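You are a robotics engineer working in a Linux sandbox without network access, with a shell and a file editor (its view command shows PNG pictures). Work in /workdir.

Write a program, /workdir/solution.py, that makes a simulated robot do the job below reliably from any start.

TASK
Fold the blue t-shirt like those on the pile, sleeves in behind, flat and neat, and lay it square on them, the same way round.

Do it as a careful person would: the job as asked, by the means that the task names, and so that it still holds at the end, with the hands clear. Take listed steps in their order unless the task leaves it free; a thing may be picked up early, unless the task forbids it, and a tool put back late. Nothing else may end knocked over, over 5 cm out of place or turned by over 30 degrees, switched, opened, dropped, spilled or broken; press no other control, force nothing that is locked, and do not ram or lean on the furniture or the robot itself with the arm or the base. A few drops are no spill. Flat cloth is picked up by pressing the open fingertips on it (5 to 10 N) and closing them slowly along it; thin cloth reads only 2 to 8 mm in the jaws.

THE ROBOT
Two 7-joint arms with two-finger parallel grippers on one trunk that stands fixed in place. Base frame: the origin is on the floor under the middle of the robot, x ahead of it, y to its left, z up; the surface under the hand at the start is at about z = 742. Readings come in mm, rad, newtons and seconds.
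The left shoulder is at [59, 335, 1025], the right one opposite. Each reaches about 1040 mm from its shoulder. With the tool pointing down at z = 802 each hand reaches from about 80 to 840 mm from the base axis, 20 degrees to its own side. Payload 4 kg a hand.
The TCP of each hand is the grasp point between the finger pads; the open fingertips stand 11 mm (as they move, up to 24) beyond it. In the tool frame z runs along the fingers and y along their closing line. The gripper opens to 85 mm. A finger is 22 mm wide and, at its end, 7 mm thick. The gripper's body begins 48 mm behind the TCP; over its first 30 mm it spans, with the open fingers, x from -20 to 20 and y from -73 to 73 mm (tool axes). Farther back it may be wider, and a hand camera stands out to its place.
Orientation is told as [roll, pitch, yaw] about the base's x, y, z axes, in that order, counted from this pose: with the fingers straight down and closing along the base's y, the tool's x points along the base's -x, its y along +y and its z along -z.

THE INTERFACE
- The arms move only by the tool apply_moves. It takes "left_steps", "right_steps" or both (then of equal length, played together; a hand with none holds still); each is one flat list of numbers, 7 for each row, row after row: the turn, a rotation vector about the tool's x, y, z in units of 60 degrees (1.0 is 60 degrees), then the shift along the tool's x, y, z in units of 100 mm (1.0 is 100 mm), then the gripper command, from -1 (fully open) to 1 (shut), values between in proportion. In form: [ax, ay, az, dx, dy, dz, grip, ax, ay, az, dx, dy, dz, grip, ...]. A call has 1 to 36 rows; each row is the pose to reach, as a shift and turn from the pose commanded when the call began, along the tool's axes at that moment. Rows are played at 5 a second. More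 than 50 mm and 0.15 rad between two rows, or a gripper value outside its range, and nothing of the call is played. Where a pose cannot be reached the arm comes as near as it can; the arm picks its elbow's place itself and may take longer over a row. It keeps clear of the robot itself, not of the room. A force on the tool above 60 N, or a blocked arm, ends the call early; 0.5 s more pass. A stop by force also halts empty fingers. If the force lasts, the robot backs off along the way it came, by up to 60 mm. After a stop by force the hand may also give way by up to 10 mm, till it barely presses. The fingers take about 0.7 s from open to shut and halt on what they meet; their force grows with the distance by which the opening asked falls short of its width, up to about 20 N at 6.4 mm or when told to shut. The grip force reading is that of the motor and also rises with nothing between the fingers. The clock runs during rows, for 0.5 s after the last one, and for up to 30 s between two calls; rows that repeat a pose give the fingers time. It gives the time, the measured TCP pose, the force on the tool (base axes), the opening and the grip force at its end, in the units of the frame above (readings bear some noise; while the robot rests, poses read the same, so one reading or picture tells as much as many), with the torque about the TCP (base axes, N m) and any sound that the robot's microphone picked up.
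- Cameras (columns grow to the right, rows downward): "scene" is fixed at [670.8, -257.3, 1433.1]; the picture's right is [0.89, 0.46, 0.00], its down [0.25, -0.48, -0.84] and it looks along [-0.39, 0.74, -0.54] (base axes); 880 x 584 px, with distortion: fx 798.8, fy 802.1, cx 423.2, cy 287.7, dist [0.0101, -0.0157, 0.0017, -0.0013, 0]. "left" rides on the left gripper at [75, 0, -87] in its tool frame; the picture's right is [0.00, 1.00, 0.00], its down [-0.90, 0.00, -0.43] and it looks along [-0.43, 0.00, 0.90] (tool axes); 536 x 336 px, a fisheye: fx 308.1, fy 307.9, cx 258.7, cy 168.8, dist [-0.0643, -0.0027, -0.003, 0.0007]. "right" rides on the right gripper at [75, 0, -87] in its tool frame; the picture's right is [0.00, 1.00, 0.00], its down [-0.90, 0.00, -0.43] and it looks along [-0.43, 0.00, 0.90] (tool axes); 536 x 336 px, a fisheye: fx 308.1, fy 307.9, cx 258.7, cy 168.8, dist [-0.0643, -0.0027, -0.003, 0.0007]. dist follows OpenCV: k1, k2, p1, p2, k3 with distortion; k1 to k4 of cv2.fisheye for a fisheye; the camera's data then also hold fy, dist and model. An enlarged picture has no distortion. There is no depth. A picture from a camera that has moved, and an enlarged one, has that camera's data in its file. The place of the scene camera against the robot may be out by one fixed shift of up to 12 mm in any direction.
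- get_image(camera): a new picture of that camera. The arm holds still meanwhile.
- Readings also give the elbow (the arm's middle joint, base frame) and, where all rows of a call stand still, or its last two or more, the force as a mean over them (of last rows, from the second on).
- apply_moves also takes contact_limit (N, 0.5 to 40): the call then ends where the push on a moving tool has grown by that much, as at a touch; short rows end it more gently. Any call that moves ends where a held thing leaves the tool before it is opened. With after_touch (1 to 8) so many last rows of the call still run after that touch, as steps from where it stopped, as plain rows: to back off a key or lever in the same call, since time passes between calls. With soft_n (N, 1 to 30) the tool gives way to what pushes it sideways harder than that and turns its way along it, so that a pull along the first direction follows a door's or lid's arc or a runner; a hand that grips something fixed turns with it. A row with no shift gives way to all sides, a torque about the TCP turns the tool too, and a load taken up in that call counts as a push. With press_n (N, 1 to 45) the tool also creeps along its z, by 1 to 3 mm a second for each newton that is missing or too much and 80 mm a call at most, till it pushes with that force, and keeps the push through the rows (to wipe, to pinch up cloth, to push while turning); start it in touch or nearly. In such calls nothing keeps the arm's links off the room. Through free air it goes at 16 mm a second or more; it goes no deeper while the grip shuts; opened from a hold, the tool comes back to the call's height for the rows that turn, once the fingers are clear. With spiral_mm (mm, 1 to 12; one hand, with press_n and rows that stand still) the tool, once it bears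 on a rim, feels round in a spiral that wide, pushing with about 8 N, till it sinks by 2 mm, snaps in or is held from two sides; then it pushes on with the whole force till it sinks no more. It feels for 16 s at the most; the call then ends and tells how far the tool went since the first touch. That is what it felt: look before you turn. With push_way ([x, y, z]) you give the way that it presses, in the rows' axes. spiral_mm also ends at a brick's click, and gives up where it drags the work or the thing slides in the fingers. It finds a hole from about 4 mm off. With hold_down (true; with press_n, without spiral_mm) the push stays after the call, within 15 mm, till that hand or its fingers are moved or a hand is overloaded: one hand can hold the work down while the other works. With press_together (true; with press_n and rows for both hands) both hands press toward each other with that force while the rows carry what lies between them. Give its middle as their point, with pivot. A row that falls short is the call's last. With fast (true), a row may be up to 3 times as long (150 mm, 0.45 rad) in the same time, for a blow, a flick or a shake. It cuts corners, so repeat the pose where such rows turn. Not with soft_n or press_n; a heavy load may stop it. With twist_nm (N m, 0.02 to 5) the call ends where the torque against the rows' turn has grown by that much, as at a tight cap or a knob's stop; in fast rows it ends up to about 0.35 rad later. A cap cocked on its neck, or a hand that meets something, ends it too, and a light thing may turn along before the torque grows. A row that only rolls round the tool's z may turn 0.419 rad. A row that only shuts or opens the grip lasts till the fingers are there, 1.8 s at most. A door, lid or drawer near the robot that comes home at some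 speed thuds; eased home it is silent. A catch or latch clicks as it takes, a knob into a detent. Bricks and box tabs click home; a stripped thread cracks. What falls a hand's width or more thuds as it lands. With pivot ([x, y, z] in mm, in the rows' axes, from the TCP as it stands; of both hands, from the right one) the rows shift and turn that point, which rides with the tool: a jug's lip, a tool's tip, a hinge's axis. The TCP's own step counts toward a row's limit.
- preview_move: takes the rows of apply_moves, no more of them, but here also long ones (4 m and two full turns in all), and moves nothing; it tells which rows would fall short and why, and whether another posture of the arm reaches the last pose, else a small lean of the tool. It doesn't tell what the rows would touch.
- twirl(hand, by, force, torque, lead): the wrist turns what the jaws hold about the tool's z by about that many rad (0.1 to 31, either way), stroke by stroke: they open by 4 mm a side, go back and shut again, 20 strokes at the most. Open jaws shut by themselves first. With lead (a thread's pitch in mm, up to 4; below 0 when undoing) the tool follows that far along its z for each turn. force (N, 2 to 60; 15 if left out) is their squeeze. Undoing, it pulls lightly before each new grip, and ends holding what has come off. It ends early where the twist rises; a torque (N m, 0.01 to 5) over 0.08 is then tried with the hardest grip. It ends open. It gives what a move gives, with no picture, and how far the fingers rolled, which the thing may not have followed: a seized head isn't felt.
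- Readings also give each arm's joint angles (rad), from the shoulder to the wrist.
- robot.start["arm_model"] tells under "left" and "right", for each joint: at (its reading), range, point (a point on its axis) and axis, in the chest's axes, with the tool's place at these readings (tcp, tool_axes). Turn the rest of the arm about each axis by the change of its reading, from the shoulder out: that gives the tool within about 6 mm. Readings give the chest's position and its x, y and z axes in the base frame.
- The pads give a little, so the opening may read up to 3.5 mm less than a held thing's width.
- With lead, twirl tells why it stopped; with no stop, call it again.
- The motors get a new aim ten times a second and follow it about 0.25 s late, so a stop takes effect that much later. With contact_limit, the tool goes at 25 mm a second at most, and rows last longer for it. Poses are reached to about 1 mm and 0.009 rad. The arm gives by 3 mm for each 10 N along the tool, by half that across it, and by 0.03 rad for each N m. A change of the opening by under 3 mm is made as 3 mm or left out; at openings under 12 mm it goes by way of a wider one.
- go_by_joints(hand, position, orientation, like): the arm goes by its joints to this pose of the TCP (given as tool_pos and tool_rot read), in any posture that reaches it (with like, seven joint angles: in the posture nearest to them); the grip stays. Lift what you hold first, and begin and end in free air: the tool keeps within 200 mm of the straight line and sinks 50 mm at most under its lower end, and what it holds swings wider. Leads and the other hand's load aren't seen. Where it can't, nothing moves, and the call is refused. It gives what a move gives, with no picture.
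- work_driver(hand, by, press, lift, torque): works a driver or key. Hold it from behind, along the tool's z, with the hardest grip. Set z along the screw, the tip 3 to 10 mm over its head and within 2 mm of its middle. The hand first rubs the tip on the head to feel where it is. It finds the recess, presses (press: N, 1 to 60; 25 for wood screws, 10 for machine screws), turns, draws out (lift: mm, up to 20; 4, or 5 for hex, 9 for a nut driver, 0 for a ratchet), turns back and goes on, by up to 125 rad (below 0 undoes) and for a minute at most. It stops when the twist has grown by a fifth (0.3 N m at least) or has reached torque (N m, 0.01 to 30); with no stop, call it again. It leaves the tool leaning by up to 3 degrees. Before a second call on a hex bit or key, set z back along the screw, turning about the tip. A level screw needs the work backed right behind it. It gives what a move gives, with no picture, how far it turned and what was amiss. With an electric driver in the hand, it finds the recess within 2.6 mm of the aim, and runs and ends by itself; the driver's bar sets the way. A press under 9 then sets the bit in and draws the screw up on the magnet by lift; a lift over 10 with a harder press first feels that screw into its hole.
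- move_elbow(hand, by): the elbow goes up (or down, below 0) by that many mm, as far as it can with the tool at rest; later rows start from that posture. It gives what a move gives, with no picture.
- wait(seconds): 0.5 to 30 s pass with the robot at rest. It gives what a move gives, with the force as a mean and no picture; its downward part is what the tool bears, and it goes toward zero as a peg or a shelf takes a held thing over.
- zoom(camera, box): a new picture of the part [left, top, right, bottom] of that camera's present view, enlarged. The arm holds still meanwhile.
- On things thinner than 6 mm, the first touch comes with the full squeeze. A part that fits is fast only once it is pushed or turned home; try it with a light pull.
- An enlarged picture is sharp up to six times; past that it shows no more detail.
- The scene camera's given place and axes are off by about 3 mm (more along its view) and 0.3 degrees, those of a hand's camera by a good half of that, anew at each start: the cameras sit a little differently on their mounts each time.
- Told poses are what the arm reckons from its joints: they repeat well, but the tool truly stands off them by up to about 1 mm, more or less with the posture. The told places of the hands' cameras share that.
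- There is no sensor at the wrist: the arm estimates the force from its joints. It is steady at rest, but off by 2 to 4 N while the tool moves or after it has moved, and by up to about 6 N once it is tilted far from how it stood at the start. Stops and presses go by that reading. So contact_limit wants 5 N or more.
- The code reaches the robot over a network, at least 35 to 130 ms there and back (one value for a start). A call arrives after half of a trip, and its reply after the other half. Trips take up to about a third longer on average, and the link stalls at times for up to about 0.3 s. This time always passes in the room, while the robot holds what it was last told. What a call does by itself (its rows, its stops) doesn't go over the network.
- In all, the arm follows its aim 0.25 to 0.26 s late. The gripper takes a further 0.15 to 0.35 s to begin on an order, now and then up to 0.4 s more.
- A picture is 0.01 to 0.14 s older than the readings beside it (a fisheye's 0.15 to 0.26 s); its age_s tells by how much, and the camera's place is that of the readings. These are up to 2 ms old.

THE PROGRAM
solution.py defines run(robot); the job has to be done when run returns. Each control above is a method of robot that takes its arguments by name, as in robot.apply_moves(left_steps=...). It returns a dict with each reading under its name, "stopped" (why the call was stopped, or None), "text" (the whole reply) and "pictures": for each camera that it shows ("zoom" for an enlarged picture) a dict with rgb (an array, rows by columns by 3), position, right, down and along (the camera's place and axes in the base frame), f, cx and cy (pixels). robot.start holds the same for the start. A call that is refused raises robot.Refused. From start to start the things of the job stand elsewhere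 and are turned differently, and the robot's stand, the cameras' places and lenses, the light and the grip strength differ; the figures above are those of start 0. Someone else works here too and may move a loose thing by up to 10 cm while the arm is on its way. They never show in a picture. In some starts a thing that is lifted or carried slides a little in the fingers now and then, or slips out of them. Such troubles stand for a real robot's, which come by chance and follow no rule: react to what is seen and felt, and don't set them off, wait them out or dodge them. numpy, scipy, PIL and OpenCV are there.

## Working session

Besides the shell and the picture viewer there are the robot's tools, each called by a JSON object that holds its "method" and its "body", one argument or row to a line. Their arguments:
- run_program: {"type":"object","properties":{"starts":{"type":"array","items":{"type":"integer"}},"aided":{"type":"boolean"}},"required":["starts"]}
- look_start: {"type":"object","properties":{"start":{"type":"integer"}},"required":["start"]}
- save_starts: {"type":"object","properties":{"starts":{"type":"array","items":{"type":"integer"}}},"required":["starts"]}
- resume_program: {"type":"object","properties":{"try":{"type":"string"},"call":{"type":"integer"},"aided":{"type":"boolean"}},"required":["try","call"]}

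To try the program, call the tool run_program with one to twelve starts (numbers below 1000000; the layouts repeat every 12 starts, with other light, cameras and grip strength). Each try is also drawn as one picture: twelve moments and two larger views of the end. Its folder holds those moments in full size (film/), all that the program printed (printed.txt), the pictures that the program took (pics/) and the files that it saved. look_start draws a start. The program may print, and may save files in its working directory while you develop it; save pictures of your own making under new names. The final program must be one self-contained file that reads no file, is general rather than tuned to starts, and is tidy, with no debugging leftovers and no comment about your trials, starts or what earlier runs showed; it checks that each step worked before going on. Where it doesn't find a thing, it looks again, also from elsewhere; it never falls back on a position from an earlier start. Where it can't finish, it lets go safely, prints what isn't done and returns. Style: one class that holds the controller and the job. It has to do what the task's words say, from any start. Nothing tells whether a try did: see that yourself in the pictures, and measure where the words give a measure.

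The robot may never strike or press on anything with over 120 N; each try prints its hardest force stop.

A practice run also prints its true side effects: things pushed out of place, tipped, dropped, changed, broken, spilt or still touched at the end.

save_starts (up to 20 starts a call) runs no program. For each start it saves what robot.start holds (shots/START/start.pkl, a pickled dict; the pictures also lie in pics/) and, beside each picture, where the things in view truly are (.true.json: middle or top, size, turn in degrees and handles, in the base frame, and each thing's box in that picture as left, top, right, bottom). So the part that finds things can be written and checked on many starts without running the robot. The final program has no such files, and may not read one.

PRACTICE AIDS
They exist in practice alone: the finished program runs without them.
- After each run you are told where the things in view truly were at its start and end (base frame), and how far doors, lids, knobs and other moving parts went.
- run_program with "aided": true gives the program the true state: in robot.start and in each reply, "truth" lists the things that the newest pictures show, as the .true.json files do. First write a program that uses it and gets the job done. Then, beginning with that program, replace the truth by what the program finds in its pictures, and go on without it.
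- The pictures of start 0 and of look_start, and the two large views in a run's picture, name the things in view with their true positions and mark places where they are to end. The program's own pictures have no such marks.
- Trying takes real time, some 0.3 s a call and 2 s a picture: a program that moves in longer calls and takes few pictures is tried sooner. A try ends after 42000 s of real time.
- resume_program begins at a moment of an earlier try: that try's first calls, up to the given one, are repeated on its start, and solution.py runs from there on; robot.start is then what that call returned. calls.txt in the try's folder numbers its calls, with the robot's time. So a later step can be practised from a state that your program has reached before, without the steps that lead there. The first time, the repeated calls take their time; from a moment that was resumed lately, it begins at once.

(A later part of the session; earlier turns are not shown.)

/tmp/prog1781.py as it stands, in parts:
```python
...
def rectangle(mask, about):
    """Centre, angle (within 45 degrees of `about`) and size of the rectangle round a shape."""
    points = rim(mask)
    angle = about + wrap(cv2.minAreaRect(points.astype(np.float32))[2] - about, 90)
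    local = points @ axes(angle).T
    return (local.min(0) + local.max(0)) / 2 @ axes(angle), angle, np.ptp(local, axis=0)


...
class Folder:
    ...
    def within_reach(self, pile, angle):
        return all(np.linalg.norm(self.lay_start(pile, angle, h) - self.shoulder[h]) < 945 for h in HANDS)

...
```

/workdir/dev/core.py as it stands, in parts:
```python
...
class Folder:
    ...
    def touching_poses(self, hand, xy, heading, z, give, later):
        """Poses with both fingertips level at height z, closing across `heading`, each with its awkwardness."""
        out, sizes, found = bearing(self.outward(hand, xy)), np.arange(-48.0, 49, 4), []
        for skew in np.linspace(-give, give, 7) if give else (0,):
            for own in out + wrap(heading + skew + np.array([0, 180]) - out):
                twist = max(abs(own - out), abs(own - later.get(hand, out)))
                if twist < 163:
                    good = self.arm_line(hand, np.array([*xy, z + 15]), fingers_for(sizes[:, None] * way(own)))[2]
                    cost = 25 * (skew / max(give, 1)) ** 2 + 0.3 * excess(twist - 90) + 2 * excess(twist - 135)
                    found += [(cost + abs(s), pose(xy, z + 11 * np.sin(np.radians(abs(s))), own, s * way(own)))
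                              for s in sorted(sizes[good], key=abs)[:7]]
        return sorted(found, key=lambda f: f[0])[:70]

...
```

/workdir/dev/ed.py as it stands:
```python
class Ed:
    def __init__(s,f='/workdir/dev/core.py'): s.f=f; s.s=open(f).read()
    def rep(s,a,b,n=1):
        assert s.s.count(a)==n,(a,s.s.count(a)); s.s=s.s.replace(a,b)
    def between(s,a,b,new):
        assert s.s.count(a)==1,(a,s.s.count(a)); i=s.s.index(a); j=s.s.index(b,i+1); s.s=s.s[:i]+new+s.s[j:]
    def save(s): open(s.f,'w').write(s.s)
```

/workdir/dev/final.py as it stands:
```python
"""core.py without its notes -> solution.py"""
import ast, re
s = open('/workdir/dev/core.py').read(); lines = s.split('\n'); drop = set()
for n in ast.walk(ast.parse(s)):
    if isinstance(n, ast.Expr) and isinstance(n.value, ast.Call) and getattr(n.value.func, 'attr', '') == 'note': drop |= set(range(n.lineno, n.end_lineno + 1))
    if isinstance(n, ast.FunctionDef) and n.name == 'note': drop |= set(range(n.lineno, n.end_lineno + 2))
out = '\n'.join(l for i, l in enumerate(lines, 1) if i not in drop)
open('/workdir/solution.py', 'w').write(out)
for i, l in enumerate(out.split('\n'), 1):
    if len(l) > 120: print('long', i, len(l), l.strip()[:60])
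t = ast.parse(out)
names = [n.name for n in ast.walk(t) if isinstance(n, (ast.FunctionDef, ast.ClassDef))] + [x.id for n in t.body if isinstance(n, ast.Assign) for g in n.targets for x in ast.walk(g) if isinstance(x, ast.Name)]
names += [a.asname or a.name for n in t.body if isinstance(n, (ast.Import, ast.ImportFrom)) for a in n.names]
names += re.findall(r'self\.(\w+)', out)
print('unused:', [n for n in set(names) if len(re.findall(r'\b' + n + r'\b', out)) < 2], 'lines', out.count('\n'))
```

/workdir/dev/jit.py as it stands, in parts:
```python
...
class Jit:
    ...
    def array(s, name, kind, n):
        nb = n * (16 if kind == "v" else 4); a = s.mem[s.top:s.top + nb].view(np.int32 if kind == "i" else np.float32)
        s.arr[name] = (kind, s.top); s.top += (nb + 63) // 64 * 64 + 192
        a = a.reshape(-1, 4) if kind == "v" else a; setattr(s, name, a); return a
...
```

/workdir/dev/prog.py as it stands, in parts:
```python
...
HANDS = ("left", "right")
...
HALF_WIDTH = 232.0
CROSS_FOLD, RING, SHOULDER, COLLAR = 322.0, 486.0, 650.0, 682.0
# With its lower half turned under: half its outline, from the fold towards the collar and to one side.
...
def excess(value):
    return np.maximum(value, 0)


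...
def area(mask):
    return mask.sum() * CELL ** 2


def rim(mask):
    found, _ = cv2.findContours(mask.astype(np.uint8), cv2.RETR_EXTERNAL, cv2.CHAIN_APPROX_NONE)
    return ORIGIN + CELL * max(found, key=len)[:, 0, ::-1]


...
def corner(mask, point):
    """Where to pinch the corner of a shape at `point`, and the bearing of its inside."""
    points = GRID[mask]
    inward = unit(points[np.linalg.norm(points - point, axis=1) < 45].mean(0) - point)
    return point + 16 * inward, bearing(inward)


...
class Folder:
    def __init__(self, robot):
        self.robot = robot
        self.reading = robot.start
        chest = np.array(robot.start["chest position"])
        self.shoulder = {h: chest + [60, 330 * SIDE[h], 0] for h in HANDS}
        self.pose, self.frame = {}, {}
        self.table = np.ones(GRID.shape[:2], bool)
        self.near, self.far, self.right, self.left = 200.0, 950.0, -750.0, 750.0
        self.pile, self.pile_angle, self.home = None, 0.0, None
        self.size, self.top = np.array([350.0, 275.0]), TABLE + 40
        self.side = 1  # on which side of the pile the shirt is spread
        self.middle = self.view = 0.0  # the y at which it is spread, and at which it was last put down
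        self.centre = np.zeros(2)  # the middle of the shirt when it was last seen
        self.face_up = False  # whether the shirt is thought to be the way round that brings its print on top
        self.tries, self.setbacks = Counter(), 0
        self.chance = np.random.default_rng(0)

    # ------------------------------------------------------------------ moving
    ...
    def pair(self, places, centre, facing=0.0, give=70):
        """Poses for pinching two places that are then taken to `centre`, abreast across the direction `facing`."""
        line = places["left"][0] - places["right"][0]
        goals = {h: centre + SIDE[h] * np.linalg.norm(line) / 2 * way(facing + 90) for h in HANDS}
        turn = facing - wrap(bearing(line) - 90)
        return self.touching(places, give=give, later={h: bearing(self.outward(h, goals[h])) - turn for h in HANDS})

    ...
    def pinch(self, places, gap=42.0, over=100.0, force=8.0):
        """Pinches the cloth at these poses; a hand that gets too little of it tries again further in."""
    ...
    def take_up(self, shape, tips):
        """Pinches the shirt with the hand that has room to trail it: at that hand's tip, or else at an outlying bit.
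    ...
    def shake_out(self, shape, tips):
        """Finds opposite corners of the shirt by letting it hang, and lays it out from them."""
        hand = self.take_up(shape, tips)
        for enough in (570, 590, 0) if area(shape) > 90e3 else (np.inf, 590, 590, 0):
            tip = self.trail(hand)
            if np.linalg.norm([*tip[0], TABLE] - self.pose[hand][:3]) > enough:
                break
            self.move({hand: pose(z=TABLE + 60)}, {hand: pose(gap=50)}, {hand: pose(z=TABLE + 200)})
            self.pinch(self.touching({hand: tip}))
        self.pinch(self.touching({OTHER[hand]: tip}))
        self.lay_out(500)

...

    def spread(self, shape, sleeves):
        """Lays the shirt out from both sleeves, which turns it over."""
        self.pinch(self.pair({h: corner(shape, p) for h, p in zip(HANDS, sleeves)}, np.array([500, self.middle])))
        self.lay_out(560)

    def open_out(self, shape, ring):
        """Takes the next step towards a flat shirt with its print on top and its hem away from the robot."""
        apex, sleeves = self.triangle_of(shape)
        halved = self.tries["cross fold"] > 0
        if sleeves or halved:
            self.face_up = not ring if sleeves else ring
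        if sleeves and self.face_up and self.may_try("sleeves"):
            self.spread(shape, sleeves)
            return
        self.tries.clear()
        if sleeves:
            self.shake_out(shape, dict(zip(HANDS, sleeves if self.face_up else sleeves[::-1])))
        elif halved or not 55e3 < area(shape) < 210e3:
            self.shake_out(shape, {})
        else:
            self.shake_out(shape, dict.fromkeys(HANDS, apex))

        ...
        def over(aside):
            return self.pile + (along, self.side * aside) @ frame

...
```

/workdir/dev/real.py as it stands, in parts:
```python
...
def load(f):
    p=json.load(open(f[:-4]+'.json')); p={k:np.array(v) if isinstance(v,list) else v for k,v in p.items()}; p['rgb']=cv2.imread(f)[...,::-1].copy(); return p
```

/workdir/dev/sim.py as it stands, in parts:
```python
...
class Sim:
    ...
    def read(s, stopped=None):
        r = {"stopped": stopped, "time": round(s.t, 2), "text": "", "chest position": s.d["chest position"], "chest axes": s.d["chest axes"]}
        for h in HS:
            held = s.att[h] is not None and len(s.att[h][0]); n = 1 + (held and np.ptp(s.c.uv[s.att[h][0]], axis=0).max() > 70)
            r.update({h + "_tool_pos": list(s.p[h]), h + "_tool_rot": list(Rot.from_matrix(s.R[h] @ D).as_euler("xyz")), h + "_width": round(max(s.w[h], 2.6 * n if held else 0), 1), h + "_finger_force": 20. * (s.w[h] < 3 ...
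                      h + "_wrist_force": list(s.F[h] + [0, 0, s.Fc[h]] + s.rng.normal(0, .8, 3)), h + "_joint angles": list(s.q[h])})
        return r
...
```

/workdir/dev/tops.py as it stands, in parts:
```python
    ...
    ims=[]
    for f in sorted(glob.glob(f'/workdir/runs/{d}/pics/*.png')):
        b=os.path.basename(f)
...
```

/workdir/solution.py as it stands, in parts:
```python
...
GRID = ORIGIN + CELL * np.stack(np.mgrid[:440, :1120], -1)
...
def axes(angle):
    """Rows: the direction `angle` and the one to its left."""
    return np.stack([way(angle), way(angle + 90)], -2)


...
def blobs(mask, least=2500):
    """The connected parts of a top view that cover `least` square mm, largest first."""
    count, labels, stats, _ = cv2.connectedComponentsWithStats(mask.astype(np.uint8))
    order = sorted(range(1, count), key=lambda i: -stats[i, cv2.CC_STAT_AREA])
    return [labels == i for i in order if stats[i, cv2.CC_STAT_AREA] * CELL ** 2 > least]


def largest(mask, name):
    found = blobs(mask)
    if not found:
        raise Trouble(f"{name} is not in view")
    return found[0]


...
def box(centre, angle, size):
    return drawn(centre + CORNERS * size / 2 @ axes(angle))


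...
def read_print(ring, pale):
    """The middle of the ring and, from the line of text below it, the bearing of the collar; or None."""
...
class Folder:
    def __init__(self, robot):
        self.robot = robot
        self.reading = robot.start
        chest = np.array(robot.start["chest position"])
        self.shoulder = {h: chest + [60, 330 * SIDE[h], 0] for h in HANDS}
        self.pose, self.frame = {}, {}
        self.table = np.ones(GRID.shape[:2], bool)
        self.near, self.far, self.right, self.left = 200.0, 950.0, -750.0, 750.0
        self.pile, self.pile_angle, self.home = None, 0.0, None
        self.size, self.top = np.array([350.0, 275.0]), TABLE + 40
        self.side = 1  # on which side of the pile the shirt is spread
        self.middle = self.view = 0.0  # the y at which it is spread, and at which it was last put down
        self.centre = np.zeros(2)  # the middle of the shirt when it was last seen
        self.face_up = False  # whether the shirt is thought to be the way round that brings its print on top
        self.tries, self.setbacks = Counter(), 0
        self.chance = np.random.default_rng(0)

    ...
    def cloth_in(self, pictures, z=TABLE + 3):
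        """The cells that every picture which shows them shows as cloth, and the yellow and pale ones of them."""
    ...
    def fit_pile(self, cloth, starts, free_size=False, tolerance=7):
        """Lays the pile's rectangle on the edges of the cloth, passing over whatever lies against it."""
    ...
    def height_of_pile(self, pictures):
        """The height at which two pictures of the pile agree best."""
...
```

View /workdir/v/s.png

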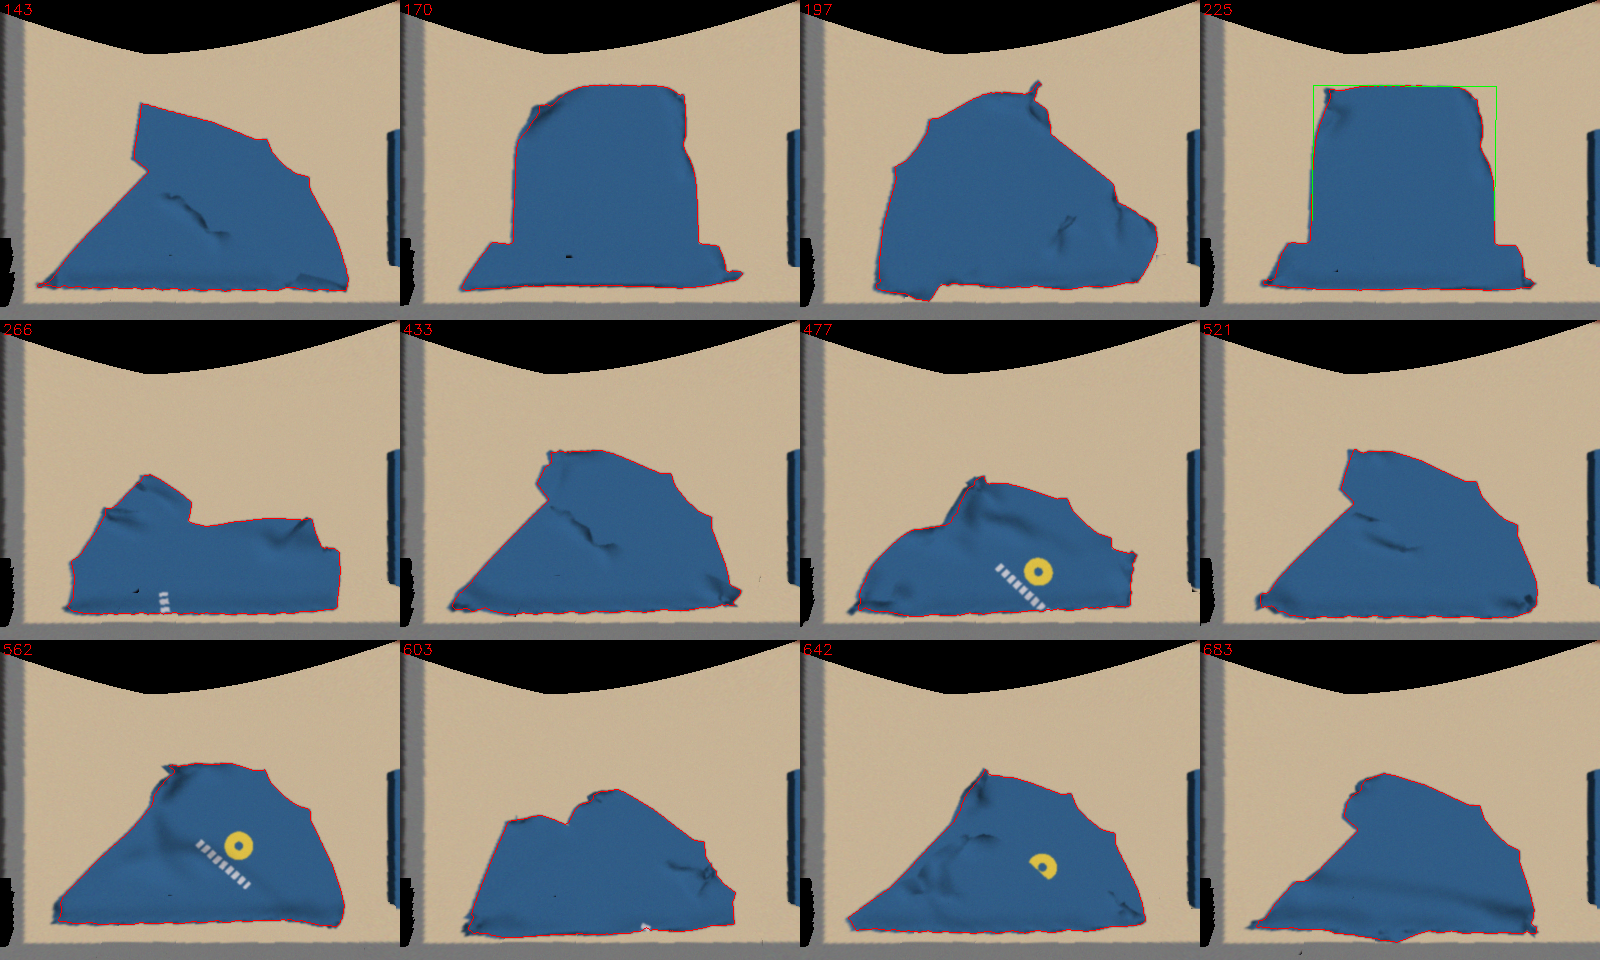

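```bash
cd /workdir; python3 - <<'E'
import sys; sys.path.insert(0,'/workdir/dev')
from ed import Ed
e=Ed()
e.rep('''CROSS_FOLD, RING, SHOULDER, COLLAR = 322.0, 486.0, 650.0, 682.0''','''CROSS_FOLD, RING, COLLAR = 322.0, 486.0, 682.0''')
e.rep('''        self.tries, self.setbacks = Counter(), 0
''','''        self.tries, self.setbacks = Counter(), 0
        self.shakes = 0  # how often the shirt has been shaken out since its sleeves last showed
''')
e.rep('''        """Finds opposite corners of the shirt by letting it hang, and lays it out from them."""
        hand = self.take_up(shape, tips)
        for enough in (570, 590, 0) if area(shape) > 90e3 else (np.inf, 590, 590, 0):
''','''        """Finds opposite corners of the shirt by letting it hang, and lays it out from them.

        A heap, or a shirt that does not come open, is first trailed once more to get hold of a true corner.
        """
        hand = self.take_up(shape, tips)
        self.shakes += 1
        thorough = area(shape) < 90e3 or (self.shakes > 1 and self.shakes % 2 == 1)
        for enough in (np.inf, 590, 590, 0) if thorough else (570, 590, 0):
''')
e.rep('''    def spread(self, shape, sleeves):
        """Lays the shirt out from both sleeves, which turns it over."""
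        self.pinch(self.pair({h: corner(shape, p) for h, p in zip(HANDS, sleeves)}, np.array([500, self.middle])))
''','''    def within_reach(self, hand, shape, tip):
        """Of the points on the rim of a shape that a hand reaches, the one nearest to `tip`."""
        points = rim(shape)
        beyond = excess(np.linalg.norm(points - self.shoulder[hand][:2], axis=1) - 945)
        return points[np.argmin(np.linalg.norm(points - tip, axis=1) + 10 * beyond)]

    def spread(self, shape, sleeves):
        """Lays the shirt out from both sleeves, which turns it over."""
        places = {h: corner(shape, self.within_reach(h, shape, tip)) for h, tip in zip(HANDS, sleeves)}
        self.pinch(self.pair(places, np.array([500, self.middle])))
''')
e.rep('''            self.face_up = not ring if sleeves else ring
''','''            self.face_up, self.shakes = not ring if sleeves else ring, 0
''')
e.save()
E
export LAST_STEP=800; time ./loc "9 11 1 4 23 17 22 15" limit=900 | cut -c1-150; grep -c "> shake" sim/{9,11,1,4,23,17,22,15}/log.txt
```

```text
RESULT 11 bad t=223 awake=77 over(near,far,right,left)=[-1, -20, 15, -4] neck=[144, -15] up=1.00 top=81 pile=11/5 maxF=22 KB=2000
     RESULT 11 bad t=208 awake=73 over(near,far,right,left)=[0, -21, 12, -5] neck=[143, -13] up=1.00 top=79 pile=275/6 maxF=22 KB=2000
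     final RESULT 11 bad t=208 awake=73 over(near,far,right,left)=[0, -21, 12, -5] neck=[143, -13] up=1.00 top=79 pile=275/6 maxF=22 KB wall=26 warn: 
RESULT 9 bad t=820 awake=433 over(near,far,right,left)=[59, -11, -399, 840] neck=[18, 357] up=0.00 top=36 pile=0/0 maxF=30 KB=4000 wall=109 warn: []  
RESULT 1 bad t=826 awake=453 over(near,far,right,left)=[203, -158, -400, 868] neck=[-22, 505] up=1.00 top=44 pile=0/0 maxF=30 KB=4000 wall=122 warn: [
RESULT 4 bad t=823 awake=440 over(near,far,right,left)=[463, -311, -246, 688] neck=[-305, 720] up=0.00 top=23 pile=0/0 maxF=25 KB=7000 wall=113 warn: 
RESULT 17 bad t=303 awake=104 over(near,far,right,left)=[6, -8, 33, 14] neck=[142, 5] up=1.00 top=76 pile=8/2 maxF=19 KB=7000
     TROUBLE in pinch a pinch came up empty
     RESULT 17 bad t=289 awake=101 over(near,far,right,left)=[-3, -17, 17, -4] neck=[144, -9] up=1.00 top=75 pile=266/12 maxF=19 KB=700
     final RESULT 17 bad t=289 awake=101 over(near,far,right,left)=[-3, -17, 17, -4] neck=[144, -9] up=1.00 top=75 pile=266/12 maxF=19  wall=38 warn: 
RESULT 23 bad t=834 awake=400 over(near,far,right,left)=[137, 67, -214, 614] neck=[52, 188] up=0.09 top=36 pile=12/2 maxF=27 KB=2000 wall=118 warn: []
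RESULT 22 OK t=271 awake=112 over(near,far,right,left)=[8, -11, 0, 12] neck=[141, 10] up=1.00 top=82 pile=19/6 maxF=23 KB=7000
     RESULT 22 bad t=259 awake=110 over(near,far,right,left)=[-5, -18, -16, 1] neck=[141, -8] up=0.99 top=82 pile=139/12 maxF=23 KB=700
     final RESULT 22 bad t=259 awake=110 over(near,far,right,left)=[-5, -18, -16, 1] neck=[141, -8] up=0.99 top=82 pile=139/12 maxF=23  wall=38 warn: 
RESULT 15 bad t=681 awake=302 over(near,far,right,left)=[25, 14, 59, 24] neck=[147, 18] up=1.00 top=73 pile=10/3 maxF=23 KB=7000
     TROUBLE in spread the cloth is out of reach
     RESULT 15 bad t=667 awake=298 over(near,far,right,left)=[-2, -19, 7, -7] neck=[143, -21] up=1.00 top=73 pile=260/26 maxF=23 KB=700
     final RESULT 15 bad t=667 awake=298 over(near,far,right,left)=[-2, -19, 7, -7] neck=[143, -21] up=1.00 top=73 pile=260/26 maxF=23  wall=93 warn: 
sim/9/log.txt:13
sim/11/log.txt:1
sim/1/log.txt:14
sim/4/log.txt:14
sim/23/log.txt:11
sim/17/log.txt:3
sim/22/log.txt:2
sim/15/log.txt:8
real	5m59.948s
user	10m52.303s
sys	0m3.406s
```

```bash
cd /workdir; grep -B4 -A1 "TROUBLE" sim/15/log.txt | grep -v "  mv" | cut -c1-150 | head -30; grep plan sim/15/log.txt | head -1; python3 - <<'E'
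import cv2,numpy as np,re
rows=[]
for n in (1,4,23,15):
    L=open(f'/workdir/sim/{n}/log.txt').read().split('\n'); ids=[int(re.search(r'see (\d+)',L[i-k]).group(1)) for i,l in enumerate(L) if '] hem' in l for k in (1,2) if 'see ' in L[i-k]]
    ims=[cv2.resize(cv2.imread(f'/workdir/sim/{n}/top_{i:02d}.png'),(160,128),interpolation=cv2.INTER_AREA) for i in sorted(set(ids))][:20]
    ims+=[ims[0]*0]*(20-len(ims)); rows+=[np.hstack(ims[:10]),np.hstack(ims[10:])]
cv2.imwrite('/workdir/v/s.png',np.vstack(rows))
E
```

```text
[56 t=422.0] see 18 area 212 ring False None
[56 t=422.0] hem [628, 608] -158.3 [84, -214] 14.8
[56 t=422.0] triangle 437.5 759.1 636.6 522.1
[56 t=422.0] > spread mask [[232, 855], [695, 418]]
[56 t=422.0] TROUBLE in spread the cloth is out of reach
[56 t=422.0] > recover
--
[57 t=429.7] see 19 area 212 ring False None
[57 t=429.7] hem [629, 602] -159.4 [87, -210] 14.7
[57 t=429.7] triangle 437.5 759.1 636.6 522.1
[57 t=429.7] > spread mask [[232, 855], [695, 418]]
[57 t=429.7] TROUBLE in spread the cloth is out of reach
[57 t=429.7] > recover
--
[57 t=437.4] see 20 area 212 ring False None
[57 t=437.4] hem [628, 607] -158.9 [85, -215] 14.7
[57 t=437.4] triangle 436.2 759.3 636.6 520.1
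[57 t=437.4] > spread mask [[232, 855], [695, 418]]
[57 t=437.4] TROUBLE in spread the cloth is out of reach
[57 t=437.4] > recover
[2 t=30.3] plan 220.0 967.5 -252.5 1247.5 766.9 None
```

View /workdir/v/s.png

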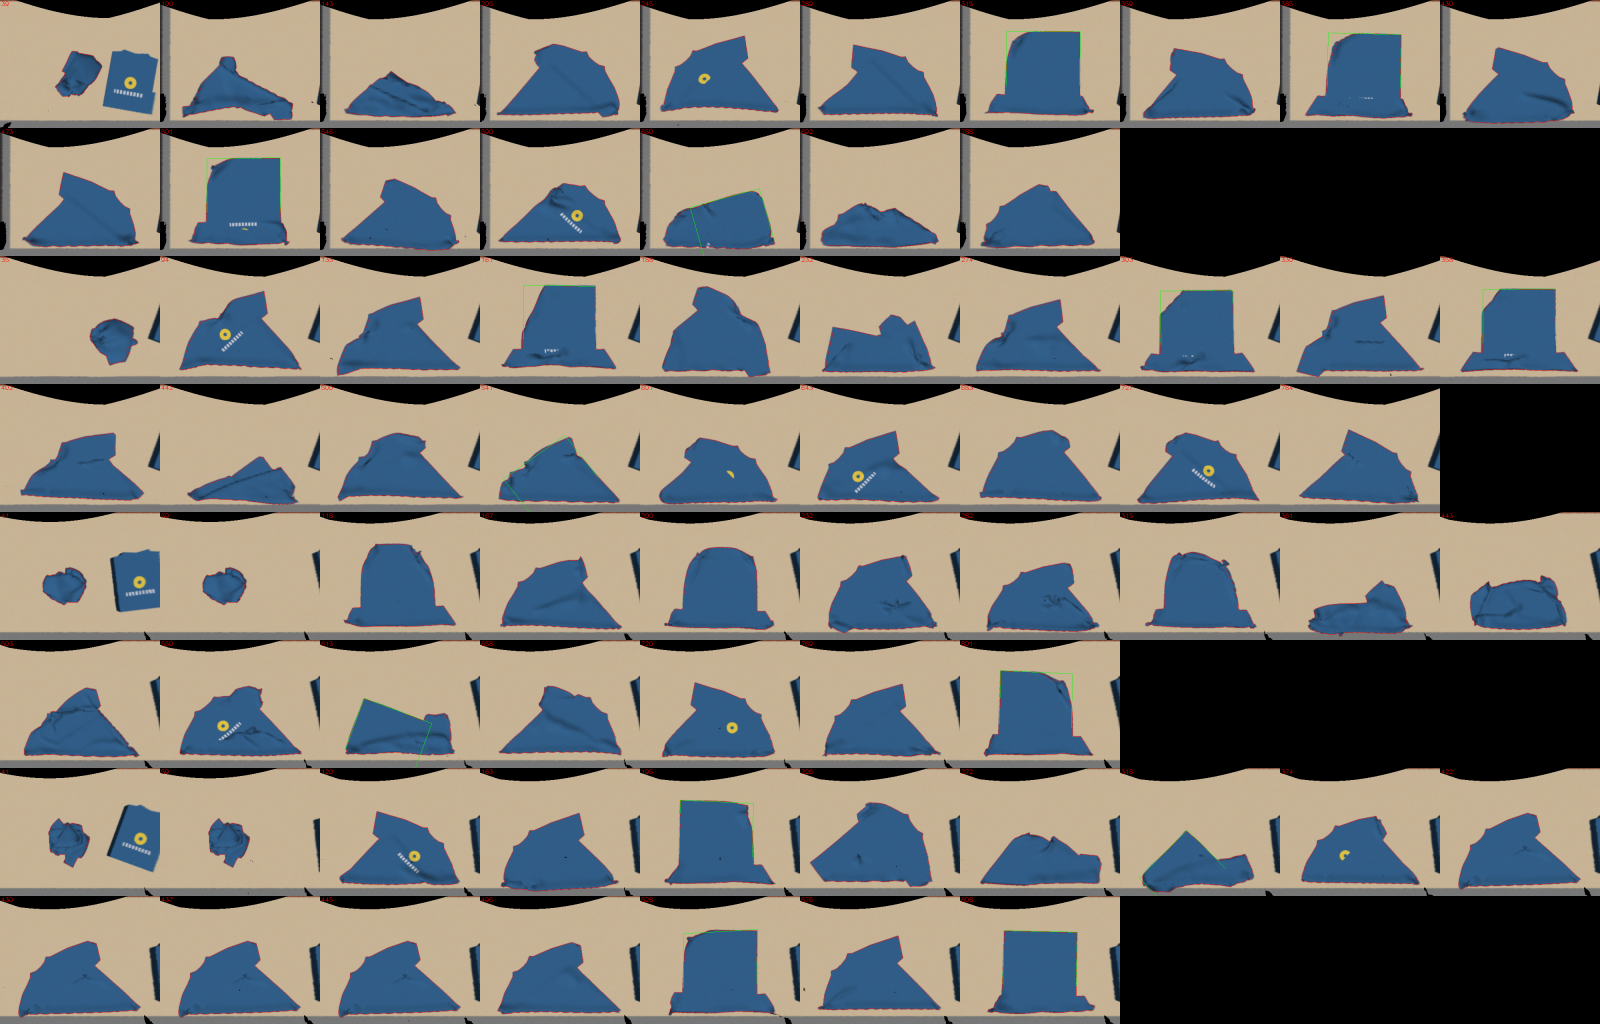

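```bash
cd /workdir; sed -i 's/np.arange(-48.0, 49, 4)/np.arange(-52.0, 53, 4)/; s/self.shoulder\[hand\]\[:2\], axis=1) - 945)/self.shoulder[hand][:2], axis=1) - 940)/' dev/core.py; python3 dev/final.py; cp dev/core.py dev/core_v6.py
export LAST_STEP=500; time ./loc "15 3 5 27 29 35" limit=520 | cut -c1-150; grep -h TROUBLE sim/{15,3,5,27,29,35}/log.txt; python3 dev/final.py; OMP_NUM_THREADS=1 python3 dev/sim.py 8
```

```text
unused: ['__init__'] lines 1145
RESULT 3 bad t=229 awake=79 over(near,far,right,left)=[29, 5, 29, 31] neck=[147, 45] up=1.00 top=71 pile=7/4 maxF=21 KB=7000
     RESULT 3 bad t=215 awake=75 over(near,far,right,left)=[-5, -12, -18, 1] neck=[153, -14] up=1.00 top=71 pile=265/26 maxF=21 KB=7000
     final RESULT 3 bad t=215 awake=75 over(near,far,right,left)=[-5, -12, -18, 1] neck=[153, -14] up=1.00 top=71 pile=265/26 maxF=21 K wall=28 warn: 
RESULT 5 bad t=273 awake=101 over(near,far,right,left)=[7, 5, 30, 10] neck=[157, 1] up=1.00 top=69 pile=17/5 maxF=21 KB=7000
     RESULT 5 bad t=260 awake=98 over(near,far,right,left)=[-8, -8, 4, -3] neck=[155, -17] up=1.00 top=70 pile=279/14 maxF=21 KB=7000
     final RESULT 5 bad t=260 awake=98 over(near,far,right,left)=[-8, -8, 4, -3] neck=[155, -17] up=1.00 top=70 pile=279/14 maxF=21 KB= wall=36 warn: 
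RESULT 15 bad t=520 awake=238 over(near,far,right,left)=[-120, 80, -437, 884] neck=[243, 726] up=0.99 top=143 pile=260/26 maxF=23 KB=7000 wall=75 warn
RESULT 29 OK t=266 awake=99 over(near,far,right,left)=[3, -6, -8, 11] neck=[153, 1] up=0.99 top=72 pile=16/5 maxF=19 KB=7000
     RESULT 29 bad t=252 awake=96 over(near,far,right,left)=[-2, -12, -22, 12] neck=[151, -19] up=0.99 top=72 pile=268/12 maxF=19 KB=70
     final RESULT 29 bad t=252 awake=96 over(near,far,right,left)=[-2, -12, -22, 12] neck=[151, -19] up=0.99 top=72 pile=268/12 maxF=19 wall=40 warn: 
RESULT 27 bad t=520 awake=228 over(near,far,right,left)=[224, -150, -163, 479] neck=[-82, 188] up=0.02 top=44 pile=15/5 maxF=22 KB=2000 wall=78 warn: 
RESULT 35 OK t=383 awake=153 over(near,far,right,left)=[-6, -21, 3, -2] neck=[146, -15] up=1.00 top=73 pile=17/6 maxF=27 KB=2000
     RESULT 35 bad t=369 awake=150 over(near,far,right,left)=[-6, -17, 4, -3] neck=[148, -18] up=1.00 top=72 pile=276/6 maxF=27 KB=2000
     final RESULT 35 bad t=369 awake=150 over(near,far,right,left)=[-6, -17, 4, -3] neck=[148, -18] up=1.00 top=72 pile=276/6 maxF=27 K wall=55 warn: 
unused: ['__init__'] lines 1145
RESULT 8 bad t=188 awake=78 over(near,far,right,left)=[-1, -18, -28, 13] neck=[147, -13] up=0.99 top=74 pile=0/0 maxF=25 KB=7000 wall=27 warn: []  
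real	2m50.247s
user	5m7.154s
sys	0m2.242s
```

{"method": "run_program", "body": {
  "starts": [200,201,202,203,204,205]
}}

```text
start 200: the program ran to its end; ended at 355 s after 167 calls; force stops 0; side effects: none; picture: runs/017_start200/film.png
truly, at the start (base frame, mm): blue t-shirt middle [454.0, 178.0, 783.0], its own corners (two of the hem, then the upper outer ends) [[330.0, 250.0, 744.0], [458.0, 197.0, 743.0], [353.0, 121.0, 745.0], [403.0, 270.0, 743.0]], the middle of its top edge [589.0, 139.0, 751.0], 13% lying open
truly, at the end (base frame, mm): blue t-shirt middle [457.0, -353.0, 794.0], its own corners (two of the hem, then the upper outer ends) [[600.0, -302.0, 783.0], [608.0, -367.0, 783.0], [502.0, -293.0, 782.0], [517.0, -400.0, 791.0]], the middle of its top edge [633.0, -329.0, 783.0], 28% lying open

start 201: the program ran to its end; ended at 345 s after 168 calls; force stops 0; side effects: none; picture: runs/017_start201/film.png
truly, at the start (base frame, mm): blue t-shirt middle [598.0, -402.0, 783.0], its own corners (two of the hem, then the upper outer ends) [[491.0, -308.0, 744.0], [606.0, -386.0, 743.0], [488.0, -439.0, 745.0], [566.0, -302.0, 743.0]], the middle of its top edge [723.0, -467.0, 751.0], 13% lying open; folded blue t-shirt middle [553.0, -707.0, 771.0], turned -90.0 degrees
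truly, at the end (base frame, mm): blue t-shirt middle [552.0, -708.0, 793.0], its own corners (two of the hem, then the upper outer ends) [[691.0, -639.0, 793.0], [684.0, -720.0, 783.0], [613.0, -649.0, 782.0], [595.0, -709.0, 799.0]], the middle of its top edge [735.0, -698.0, 783.0], 28% lying open

start 202: the program ran to its end; ended at 265 s after 134 calls; force stops 0; side effects: none; picture: runs/017_start202/film.png
truly, at the start (base frame, mm): blue t-shirt middle [620.0, 142.0, 783.0], its own corners (two of the hem, then the upper outer ends) [[477.0, 143.0, 744.0], [614.0, 160.0, 743.0], [561.0, 43.0, 745.0], [530.0, 197.0, 743.0]], the middle of its top edge [756.0, 175.0, 752.0], 13% lying open; folded blue t-shirt middle [631.0, -270.0, 771.0], turned -91.0 degrees; folded blue t-shirt middle [637.0, -279.0, 751.0], turned -93.0 degrees
truly, at the end (base frame, mm): blue t-shirt middle [606.0, -271.0, 793.0], its own corners (two of the hem, then the upper outer ends) [[740.0, -212.0, 783.0], [744.0, -283.0, 787.0], [657.0, -204.0, 782.0], [665.0, -306.0, 799.0]], the middle of its top edge [794.0, -265.0, 783.0], 29% lying open

start 203: the program ran to its end; ended at 346 s after 171 calls; force stops 0; side effects: none; picture: runs/017_start203/film.png
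truly, at the start (base frame, mm): blue t-shirt middle [528.0, 592.0, 783.0], its own corners (two of the hem, then the upper outer ends) [[404.0, 663.0, 744.0], [532.0, 611.0, 743.0], [428.0, 534.0, 745.0], [476.0, 684.0, 743.0]], the middle of its top edge [663.0, 554.0, 751.0], 13% lying open; folded blue t-shirt middle [564.0, 156.0, 771.0], turned -83.0 degrees; folded blue t-shirt middle [568.0, 156.0, 751.0], turned -85.0 degrees
truly, at the end (base frame, mm): blue t-shirt middle [532.0, 142.0, 792.0], its own corners (two of the hem, then the upper outer ends) [[668.0, 209.0, 789.0], [659.0, 143.0, 783.0], [570.0, 215.0, 782.0], [591.0, 101.0, 796.0]], the middle of its top edge [711.0, 187.0, 783.0], 29% lying open
truly, parts that move: flat brown box lid flap turns from 90 (shut) to 0 (open) degrees: 0 at the start, 0 to 0 on the way, 0 at the end

start 204: the program ran to its end; ended at 321 s after 158 calls; force stops 0; side effects: none; picture: runs/017_start204/film.png
truly, at the start (base frame, mm): blue t-shirt middle [573.0, 462.0, 783.0], its own corners (two of the hem, then the upper outer ends) [[466.0, 556.0, 744.0], [581.0, 479.0, 743.0], [463.0, 426.0, 745.0], [542.0, 562.0, 743.0]], the middle of its top edge [698.0, 396.0, 751.0], 13% lying open; folded blue t-shirt middle [530.0, 30.0, 771.0], turned -83.0 degrees; folded blue t-shirt middle [534.0, 30.0, 751.0], turned -85.0 degrees
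truly, at the end (base frame, mm): blue t-shirt middle [496.0, 18.0, 792.0], its own corners (two of the hem, then the upper outer ends) [[623.0, 75.0, 783.0], [624.0, 29.0, 783.0], [514.0, 73.0, 791.0], [565.0, -17.0, 791.0]], the middle of its top edge [672.0, 69.0, 783.0], 29% lying open

start 205: the program ran to its end; ended at 670 s after 329 calls; force stops 0; side effects: none; picture: runs/017_start205/film.png
truly, at the start (base frame, mm): blue t-shirt middle [438.0, -415.0, 783.0], its own corners (two of the hem, then the upper outer ends) [[312.0, -347.0, 744.0], [441.0, -396.0, 743.0], [339.0, -475.0, 745.0], [384.0, -324.0, 743.0]], the middle of its top edge [574.0, -450.0, 751.0], 13% lying open; folded blue t-shirt middle [437.0, -744.0, 771.0], turned -100.0 degrees; folded blue t-shirt middle [439.0, -751.0, 751.0], turned -103.0 degrees
truly, at the end (base frame, mm): blue t-shirt middle [434.0, -740.0, 792.0], its own corners (two of the hem, then the upper outer ends) [[567.0, -729.0, 783.0], [567.0, -790.0, 783.0], [486.0, -689.0, 782.0], [498.0, -789.0, 792.0]], the middle of its top edge [622.0, -761.0, 783.0], 30% lying open
Setback: stopped in row 1 (left hand): the held thing left the tool; the commanded pose is now the measured one
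```

```bash
cd /workdir; ls runs/017_start200 runs/017_start200/film; ls runs/017_start200/pics | tail -8; python3 - <<'E'
import cv2,numpy as np
ims=[cv2.imread(f'/workdir/runs/017_start{n}/film.png') for n in range(200,206)]
print(ims[0].shape)
ims=[i[600:1000] for i in ims]
w=ims[0].shape[1]
im=np.vstack([np.hstack(ims[i:i+2]) for i in (0,2,4)])
cv2.imwrite('/workdir/v/s.png',cv2.resize(im,None,fx=min(1,2000/im.shape[1]),fy=min(1,2000/im.shape[1]),interpolation=cv2.INTER_AREA))
E
```

```text
runs/017_start200:
calls.txt
film
film.png
pics
printed.txt
solution.py

runs/017_start200/film:
00_0s.png
01_23s.png
02_41s.png
03_70s.png
04_95s.png
05_114s.png
06_136s.png
07_170s.png
08_203s.png
09_258s.png
10_307s.png
11_355s.png
178_left.json
178_left.png
181_right.json
181_right.png
198_right.json
198_right.png
201_right.json
201_right.png
(1000, 1280, 3)
```

View /workdir/v/s.png

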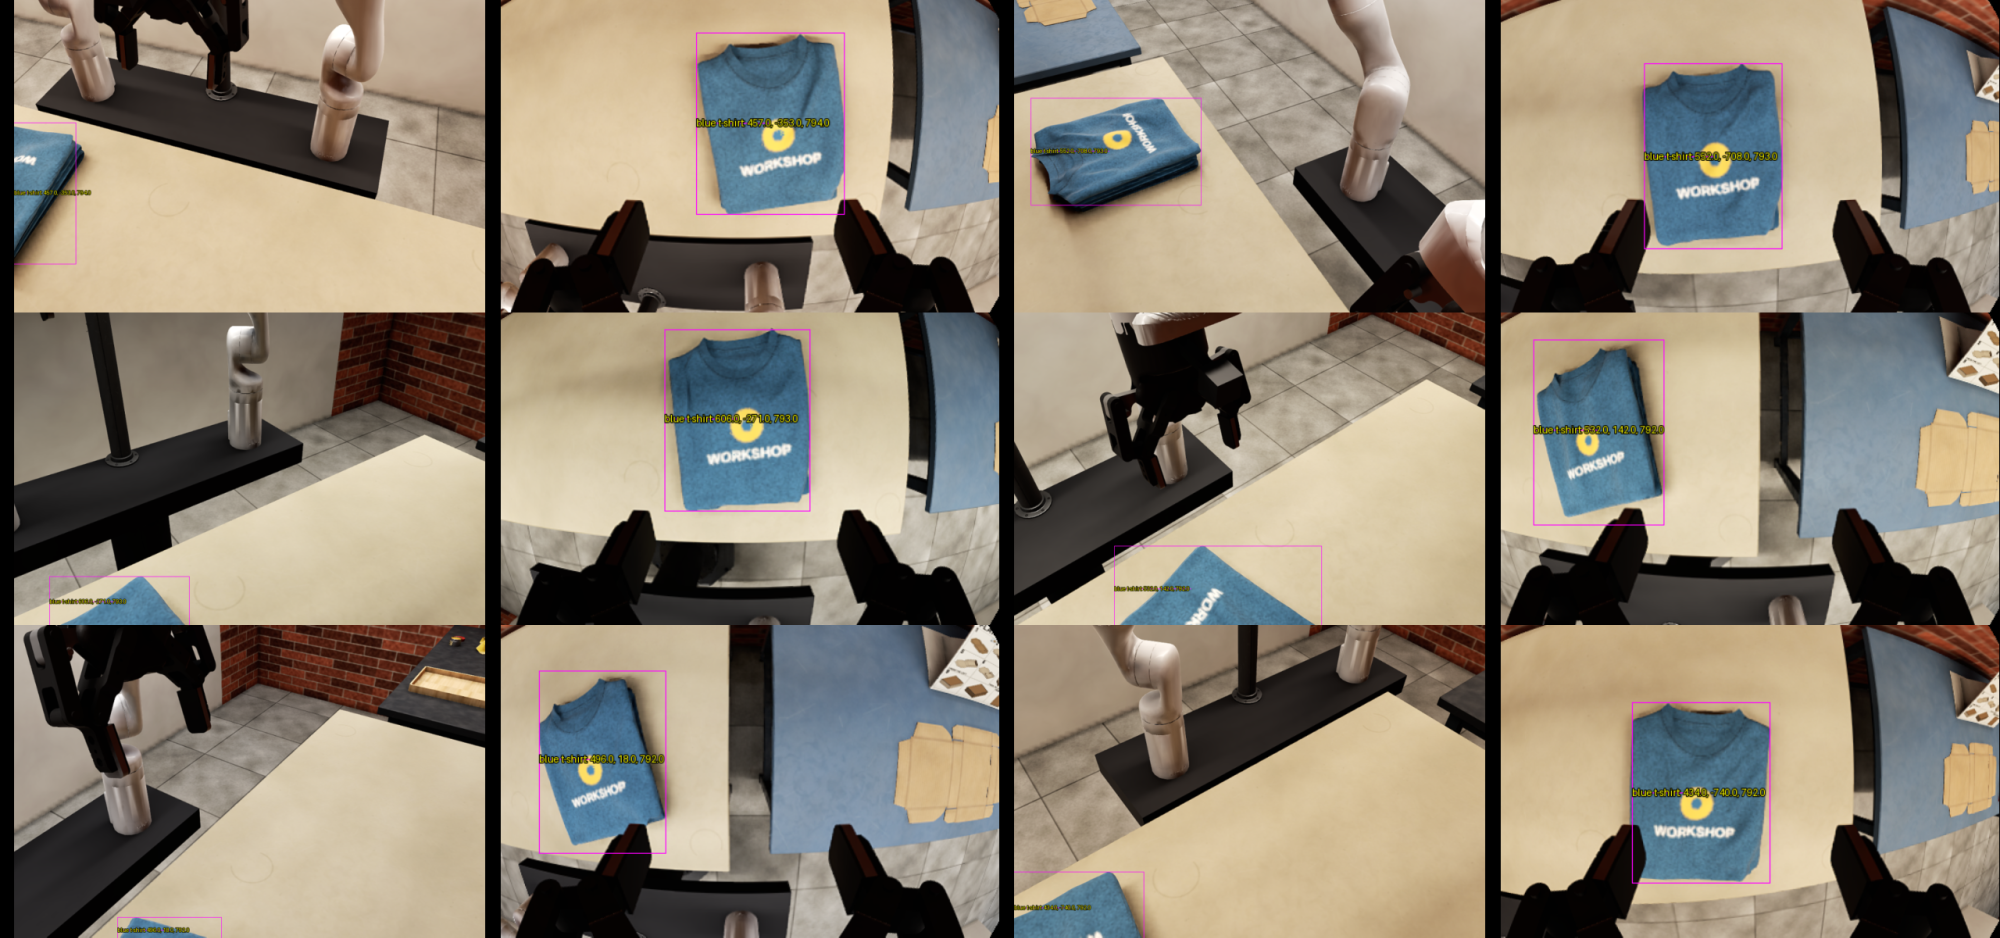

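```bash
cd /workdir; cat dev/real.py; ls runs/017_start203/pics/*.png | tail -9; tail -42 runs/017_start203/calls.txt | cut -c1-150; cat runs/017_start203/pics/$(ls runs/017_start203/pics | tail -2 | head -1)
```

```text
import sys,glob,json,numpy as np,cv2,os
sys.path.insert(0,'/workdir/dev')
def load(f):
    p=json.load(open(f[:-4]+'.json')); p={k:np.array(v) if isinstance(v,list) else v for k,v in p.items()}; p['rgb']=cv2.imread(f)[...,::-1].copy(); return p
runs/017_start203/pics/137_left.png
runs/017_start203/pics/155_left.png
runs/017_start203/pics/158_left.png
runs/017_start203/pics/171_left.png
runs/017_start203/pics/175_left.png
runs/017_start203/pics/178_right.png
runs/017_start203/pics/194_right.png
runs/017_start203/pics/197_right.png
runs/017_start203/pics/205_left.png
130 257.1 s apply_moves
131 259.6 s apply_moves
132 260.6 s apply_moves
133 261.4 s apply_moves
134 262.2 s apply_moves
135 269.1 s apply_moves
136 272.1 s apply_moves
137 276.7 s apply_moves
138 279.1 s apply_moves
139 281.9 s apply_moves
140 283.0 s wait
141 283.0 s get_image
142 285.4 s apply_moves
143 286.5 s wait
144 286.6 s get_image
145 288.4 s apply_moves
146 289.5 s wait
147 289.6 s get_image
148 294.5 s apply_moves
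149 296.3 s apply_moves
150 297.3 s apply_moves
151 298.1 s apply_moves
152 300.9 s apply_moves
153 302.3 s apply_moves
154 307.9 s apply_moves
155 315.2 s apply_moves
156 317.4 s apply_moves
157 321.6 s apply_moves
158 322.5 s apply_moves
159 326.0 s apply_moves
160 327.1 s wait
161 327.1 s get_image
162 328.9 s apply_moves
163 330.0 s wait
164 330.1 s get_image
165 334.6 s apply_moves
166 336.8 s apply_moves
167 340.7 s apply_moves
168 341.9 s apply_moves
169 344.9 s apply_moves
170 345.9 s wait
171 346.0 s get_image
{"position": [578.8, 142.0, 1373.2], "right": [0.0018, -1.0, -0.0005], "down": [-0.9849, -0.0018, 0.1732], "along": [-0.1732, 0.0003, -0.9849], "f": 308.1, "cx": 258.7, "cy": 168.8, "fy": 307.9, "dist": [-0.0643, -0.0027, -0.003, 0.0007], "model": "fisheye", "age_s": 0.174}
```

```bash
cd /workdir; cat > dev/verify.py <<'E'
"""verify.py RUN... : packet against the bare pile, from the saved pictures -> v/s.png"""
import sys,glob,runpy,types; sys.path.insert(0,'/workdir/dev')
from real import *
G=runpy.run_path('/workdir/solution.py'); globals().update({k:v for k,v in G.items() if not k.startswith('__')})
def crop(p,z,c,a,S=1.):
    u,v=np.mgrid[230:-230:-1/S,190:-190:-1/S]; P=np.dstack([c+np.dstack([u,v])@axes(a),np.full(u.shape,z)])-p['position']
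    x,y,d=(P@p[k] for k in('right','down','along')); r=np.hypot(x,y)+1e-9; t=np.arctan2(r,d); s=t*np.polyval([*p['dist'][::-1],1],t**2)/r
    im=cv2.remap(p['rgb'],np.float32(p['cx']+p['f']*x*s),np.float32(p['cy']+p['fy']*y*s),cv2.INTER_CUBIC)[...,::-1].copy()
    cv2.rectangle(im,(int(S*(190-143)),int(S*(230-186))),(int(S*(190+143)),int(S*(230+186))),(0,0,255),1); return im
cols=[]
for d in sys.argv[1:]:
    fs=[f for f in sorted(glob.glob(f'/workdir/runs/{d}/pics/*.png')) if 'scene' not in f]; ids=[int(os.path.basename(f).split('_')[0]) for f in fs]
    i=max(k for k in range(1,len(ids)-1) if ids[k+1]-ids[k]<=4 and ids[k]-ids[k-1]>=12)
    F=Folder(types.SimpleNamespace(start={'chest position':[0,0,1025]})); F.top=779; F.size=np.array([353.,273.])
    pre,a,b,last=(load(fs[k]) for k in (i-1,i,i+1,-1))
    def near(p): 
        c=p['position'][:2]; m=box(c+(-30,0),0,(700,640)); return m
    F.table=near(pre); cloth,ring,pale=F.cloth_in([pre],773); c=min((GRID[x].mean(0) for x in blobs(ring,2000)),key=lambda c:abs(c[1]-a['position'][1]/2-b['position'][1]/2))
    F.fit_pile(cloth,[(*c,t) for t in(-30,0,30)],tolerance=11); P,A=F.pile,F.pile_angle; F.table=box(P,A,(600,520))
    top=F.height_of_pile([a,b]); cl=F.cloth_in([a,b],top-6)[0]; o=(rim(largest(cl,''))-P)@axes(A).T; em=read_print(*F.cloth_in([a,b],top)[1:])
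    print(d,'pile',P.round(),A.round(1),'top',top,'beyond 286x372: near,right',(-o.min(0)-(186,143)).round(),'far,left',(o.max(0)-(186,143)).round(),'ring',((em[0]-P)@axes(A).T).round(),'turn',round(em[1]-A,1),end=' ')
    F.table=np.ones_like(F.table); e2=read_print(*F.cloth_in([last],top)[1:]); A2=e2[1]-(em[1]-A); P2=e2[0]-((em[0]-P)@axes(A).T)@axes(A2); print('end pile',P2.round(),A2.round(1))
    col=[crop(pre,779,P,A,.7),np.hstack([crop(a,top-4,P,A,.7)[:,:133],crop(b,top-4,P,A,.7)[:,133:]]) if a['position'][1]>b['position'][1] else np.hstack([crop(b,top-4,P,A,.7)[:,:133],crop(a,top-4,P,A,.7)[:,133:]]),crop(last,top-4,P2,A2,.7)]
    cv2.putText(col[0],d,(2,14),0,.5,(0,0,0)); cols.append(np.vstack(col))
cv2.imwrite('/workdir/v/s.png',np.hstack(cols))
E
python3 dev/verify.py 017_start20{0,1,2,3,4,5}
```

```text
017_start200 pile [ 461. -347.] 6.1 top 806.0 beyond 286x372: near,right [-15.   1.] far,left [ 4. -2.] ring [-9. -2.] turn 5.2 end pile [ 461. -348.] 6.0
017_start201 pile [ 513. -332.] 14.2 top 805.0 beyond 286x372: near,right [-2. -3.] far,left [-5. -7.] ring [-13.  -3.] turn 2.5 end pile [ 567. -703.] 3.6
017_start202 pile [ 476. -288.] 9.6 top 799.0 beyond 286x372: near,right [-0. -1.] far,left [5. 0.] ring [-14. -11.] turn 1.3 end pile [ 618. -268.] 6.3
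017_start203 pile [ 603. -113.] 10.1 top 802.0 beyond 286x372: near,right [-7. -2.] far,left [-2.  3.] ring [-12.   1.] turn 3.3 end pile [546. 140.] 12.7
017_start204 pile [ 574. -148.] 23.1 top 795.0 beyond 286x372: near,right [-1.  8.] far,left [-8. -1.] ring [-17.  -1.] turn 0.3 end pile [519.  25.] 16.0
017_start205 pile [ 451. -324.] 8.3 top 802.0 beyond 286x372: near,right [-3.  1.] far,left [ 2. -1.] ring [-10.   0.] turn 1.7 end pile [ 450. -738.] -6.3
```

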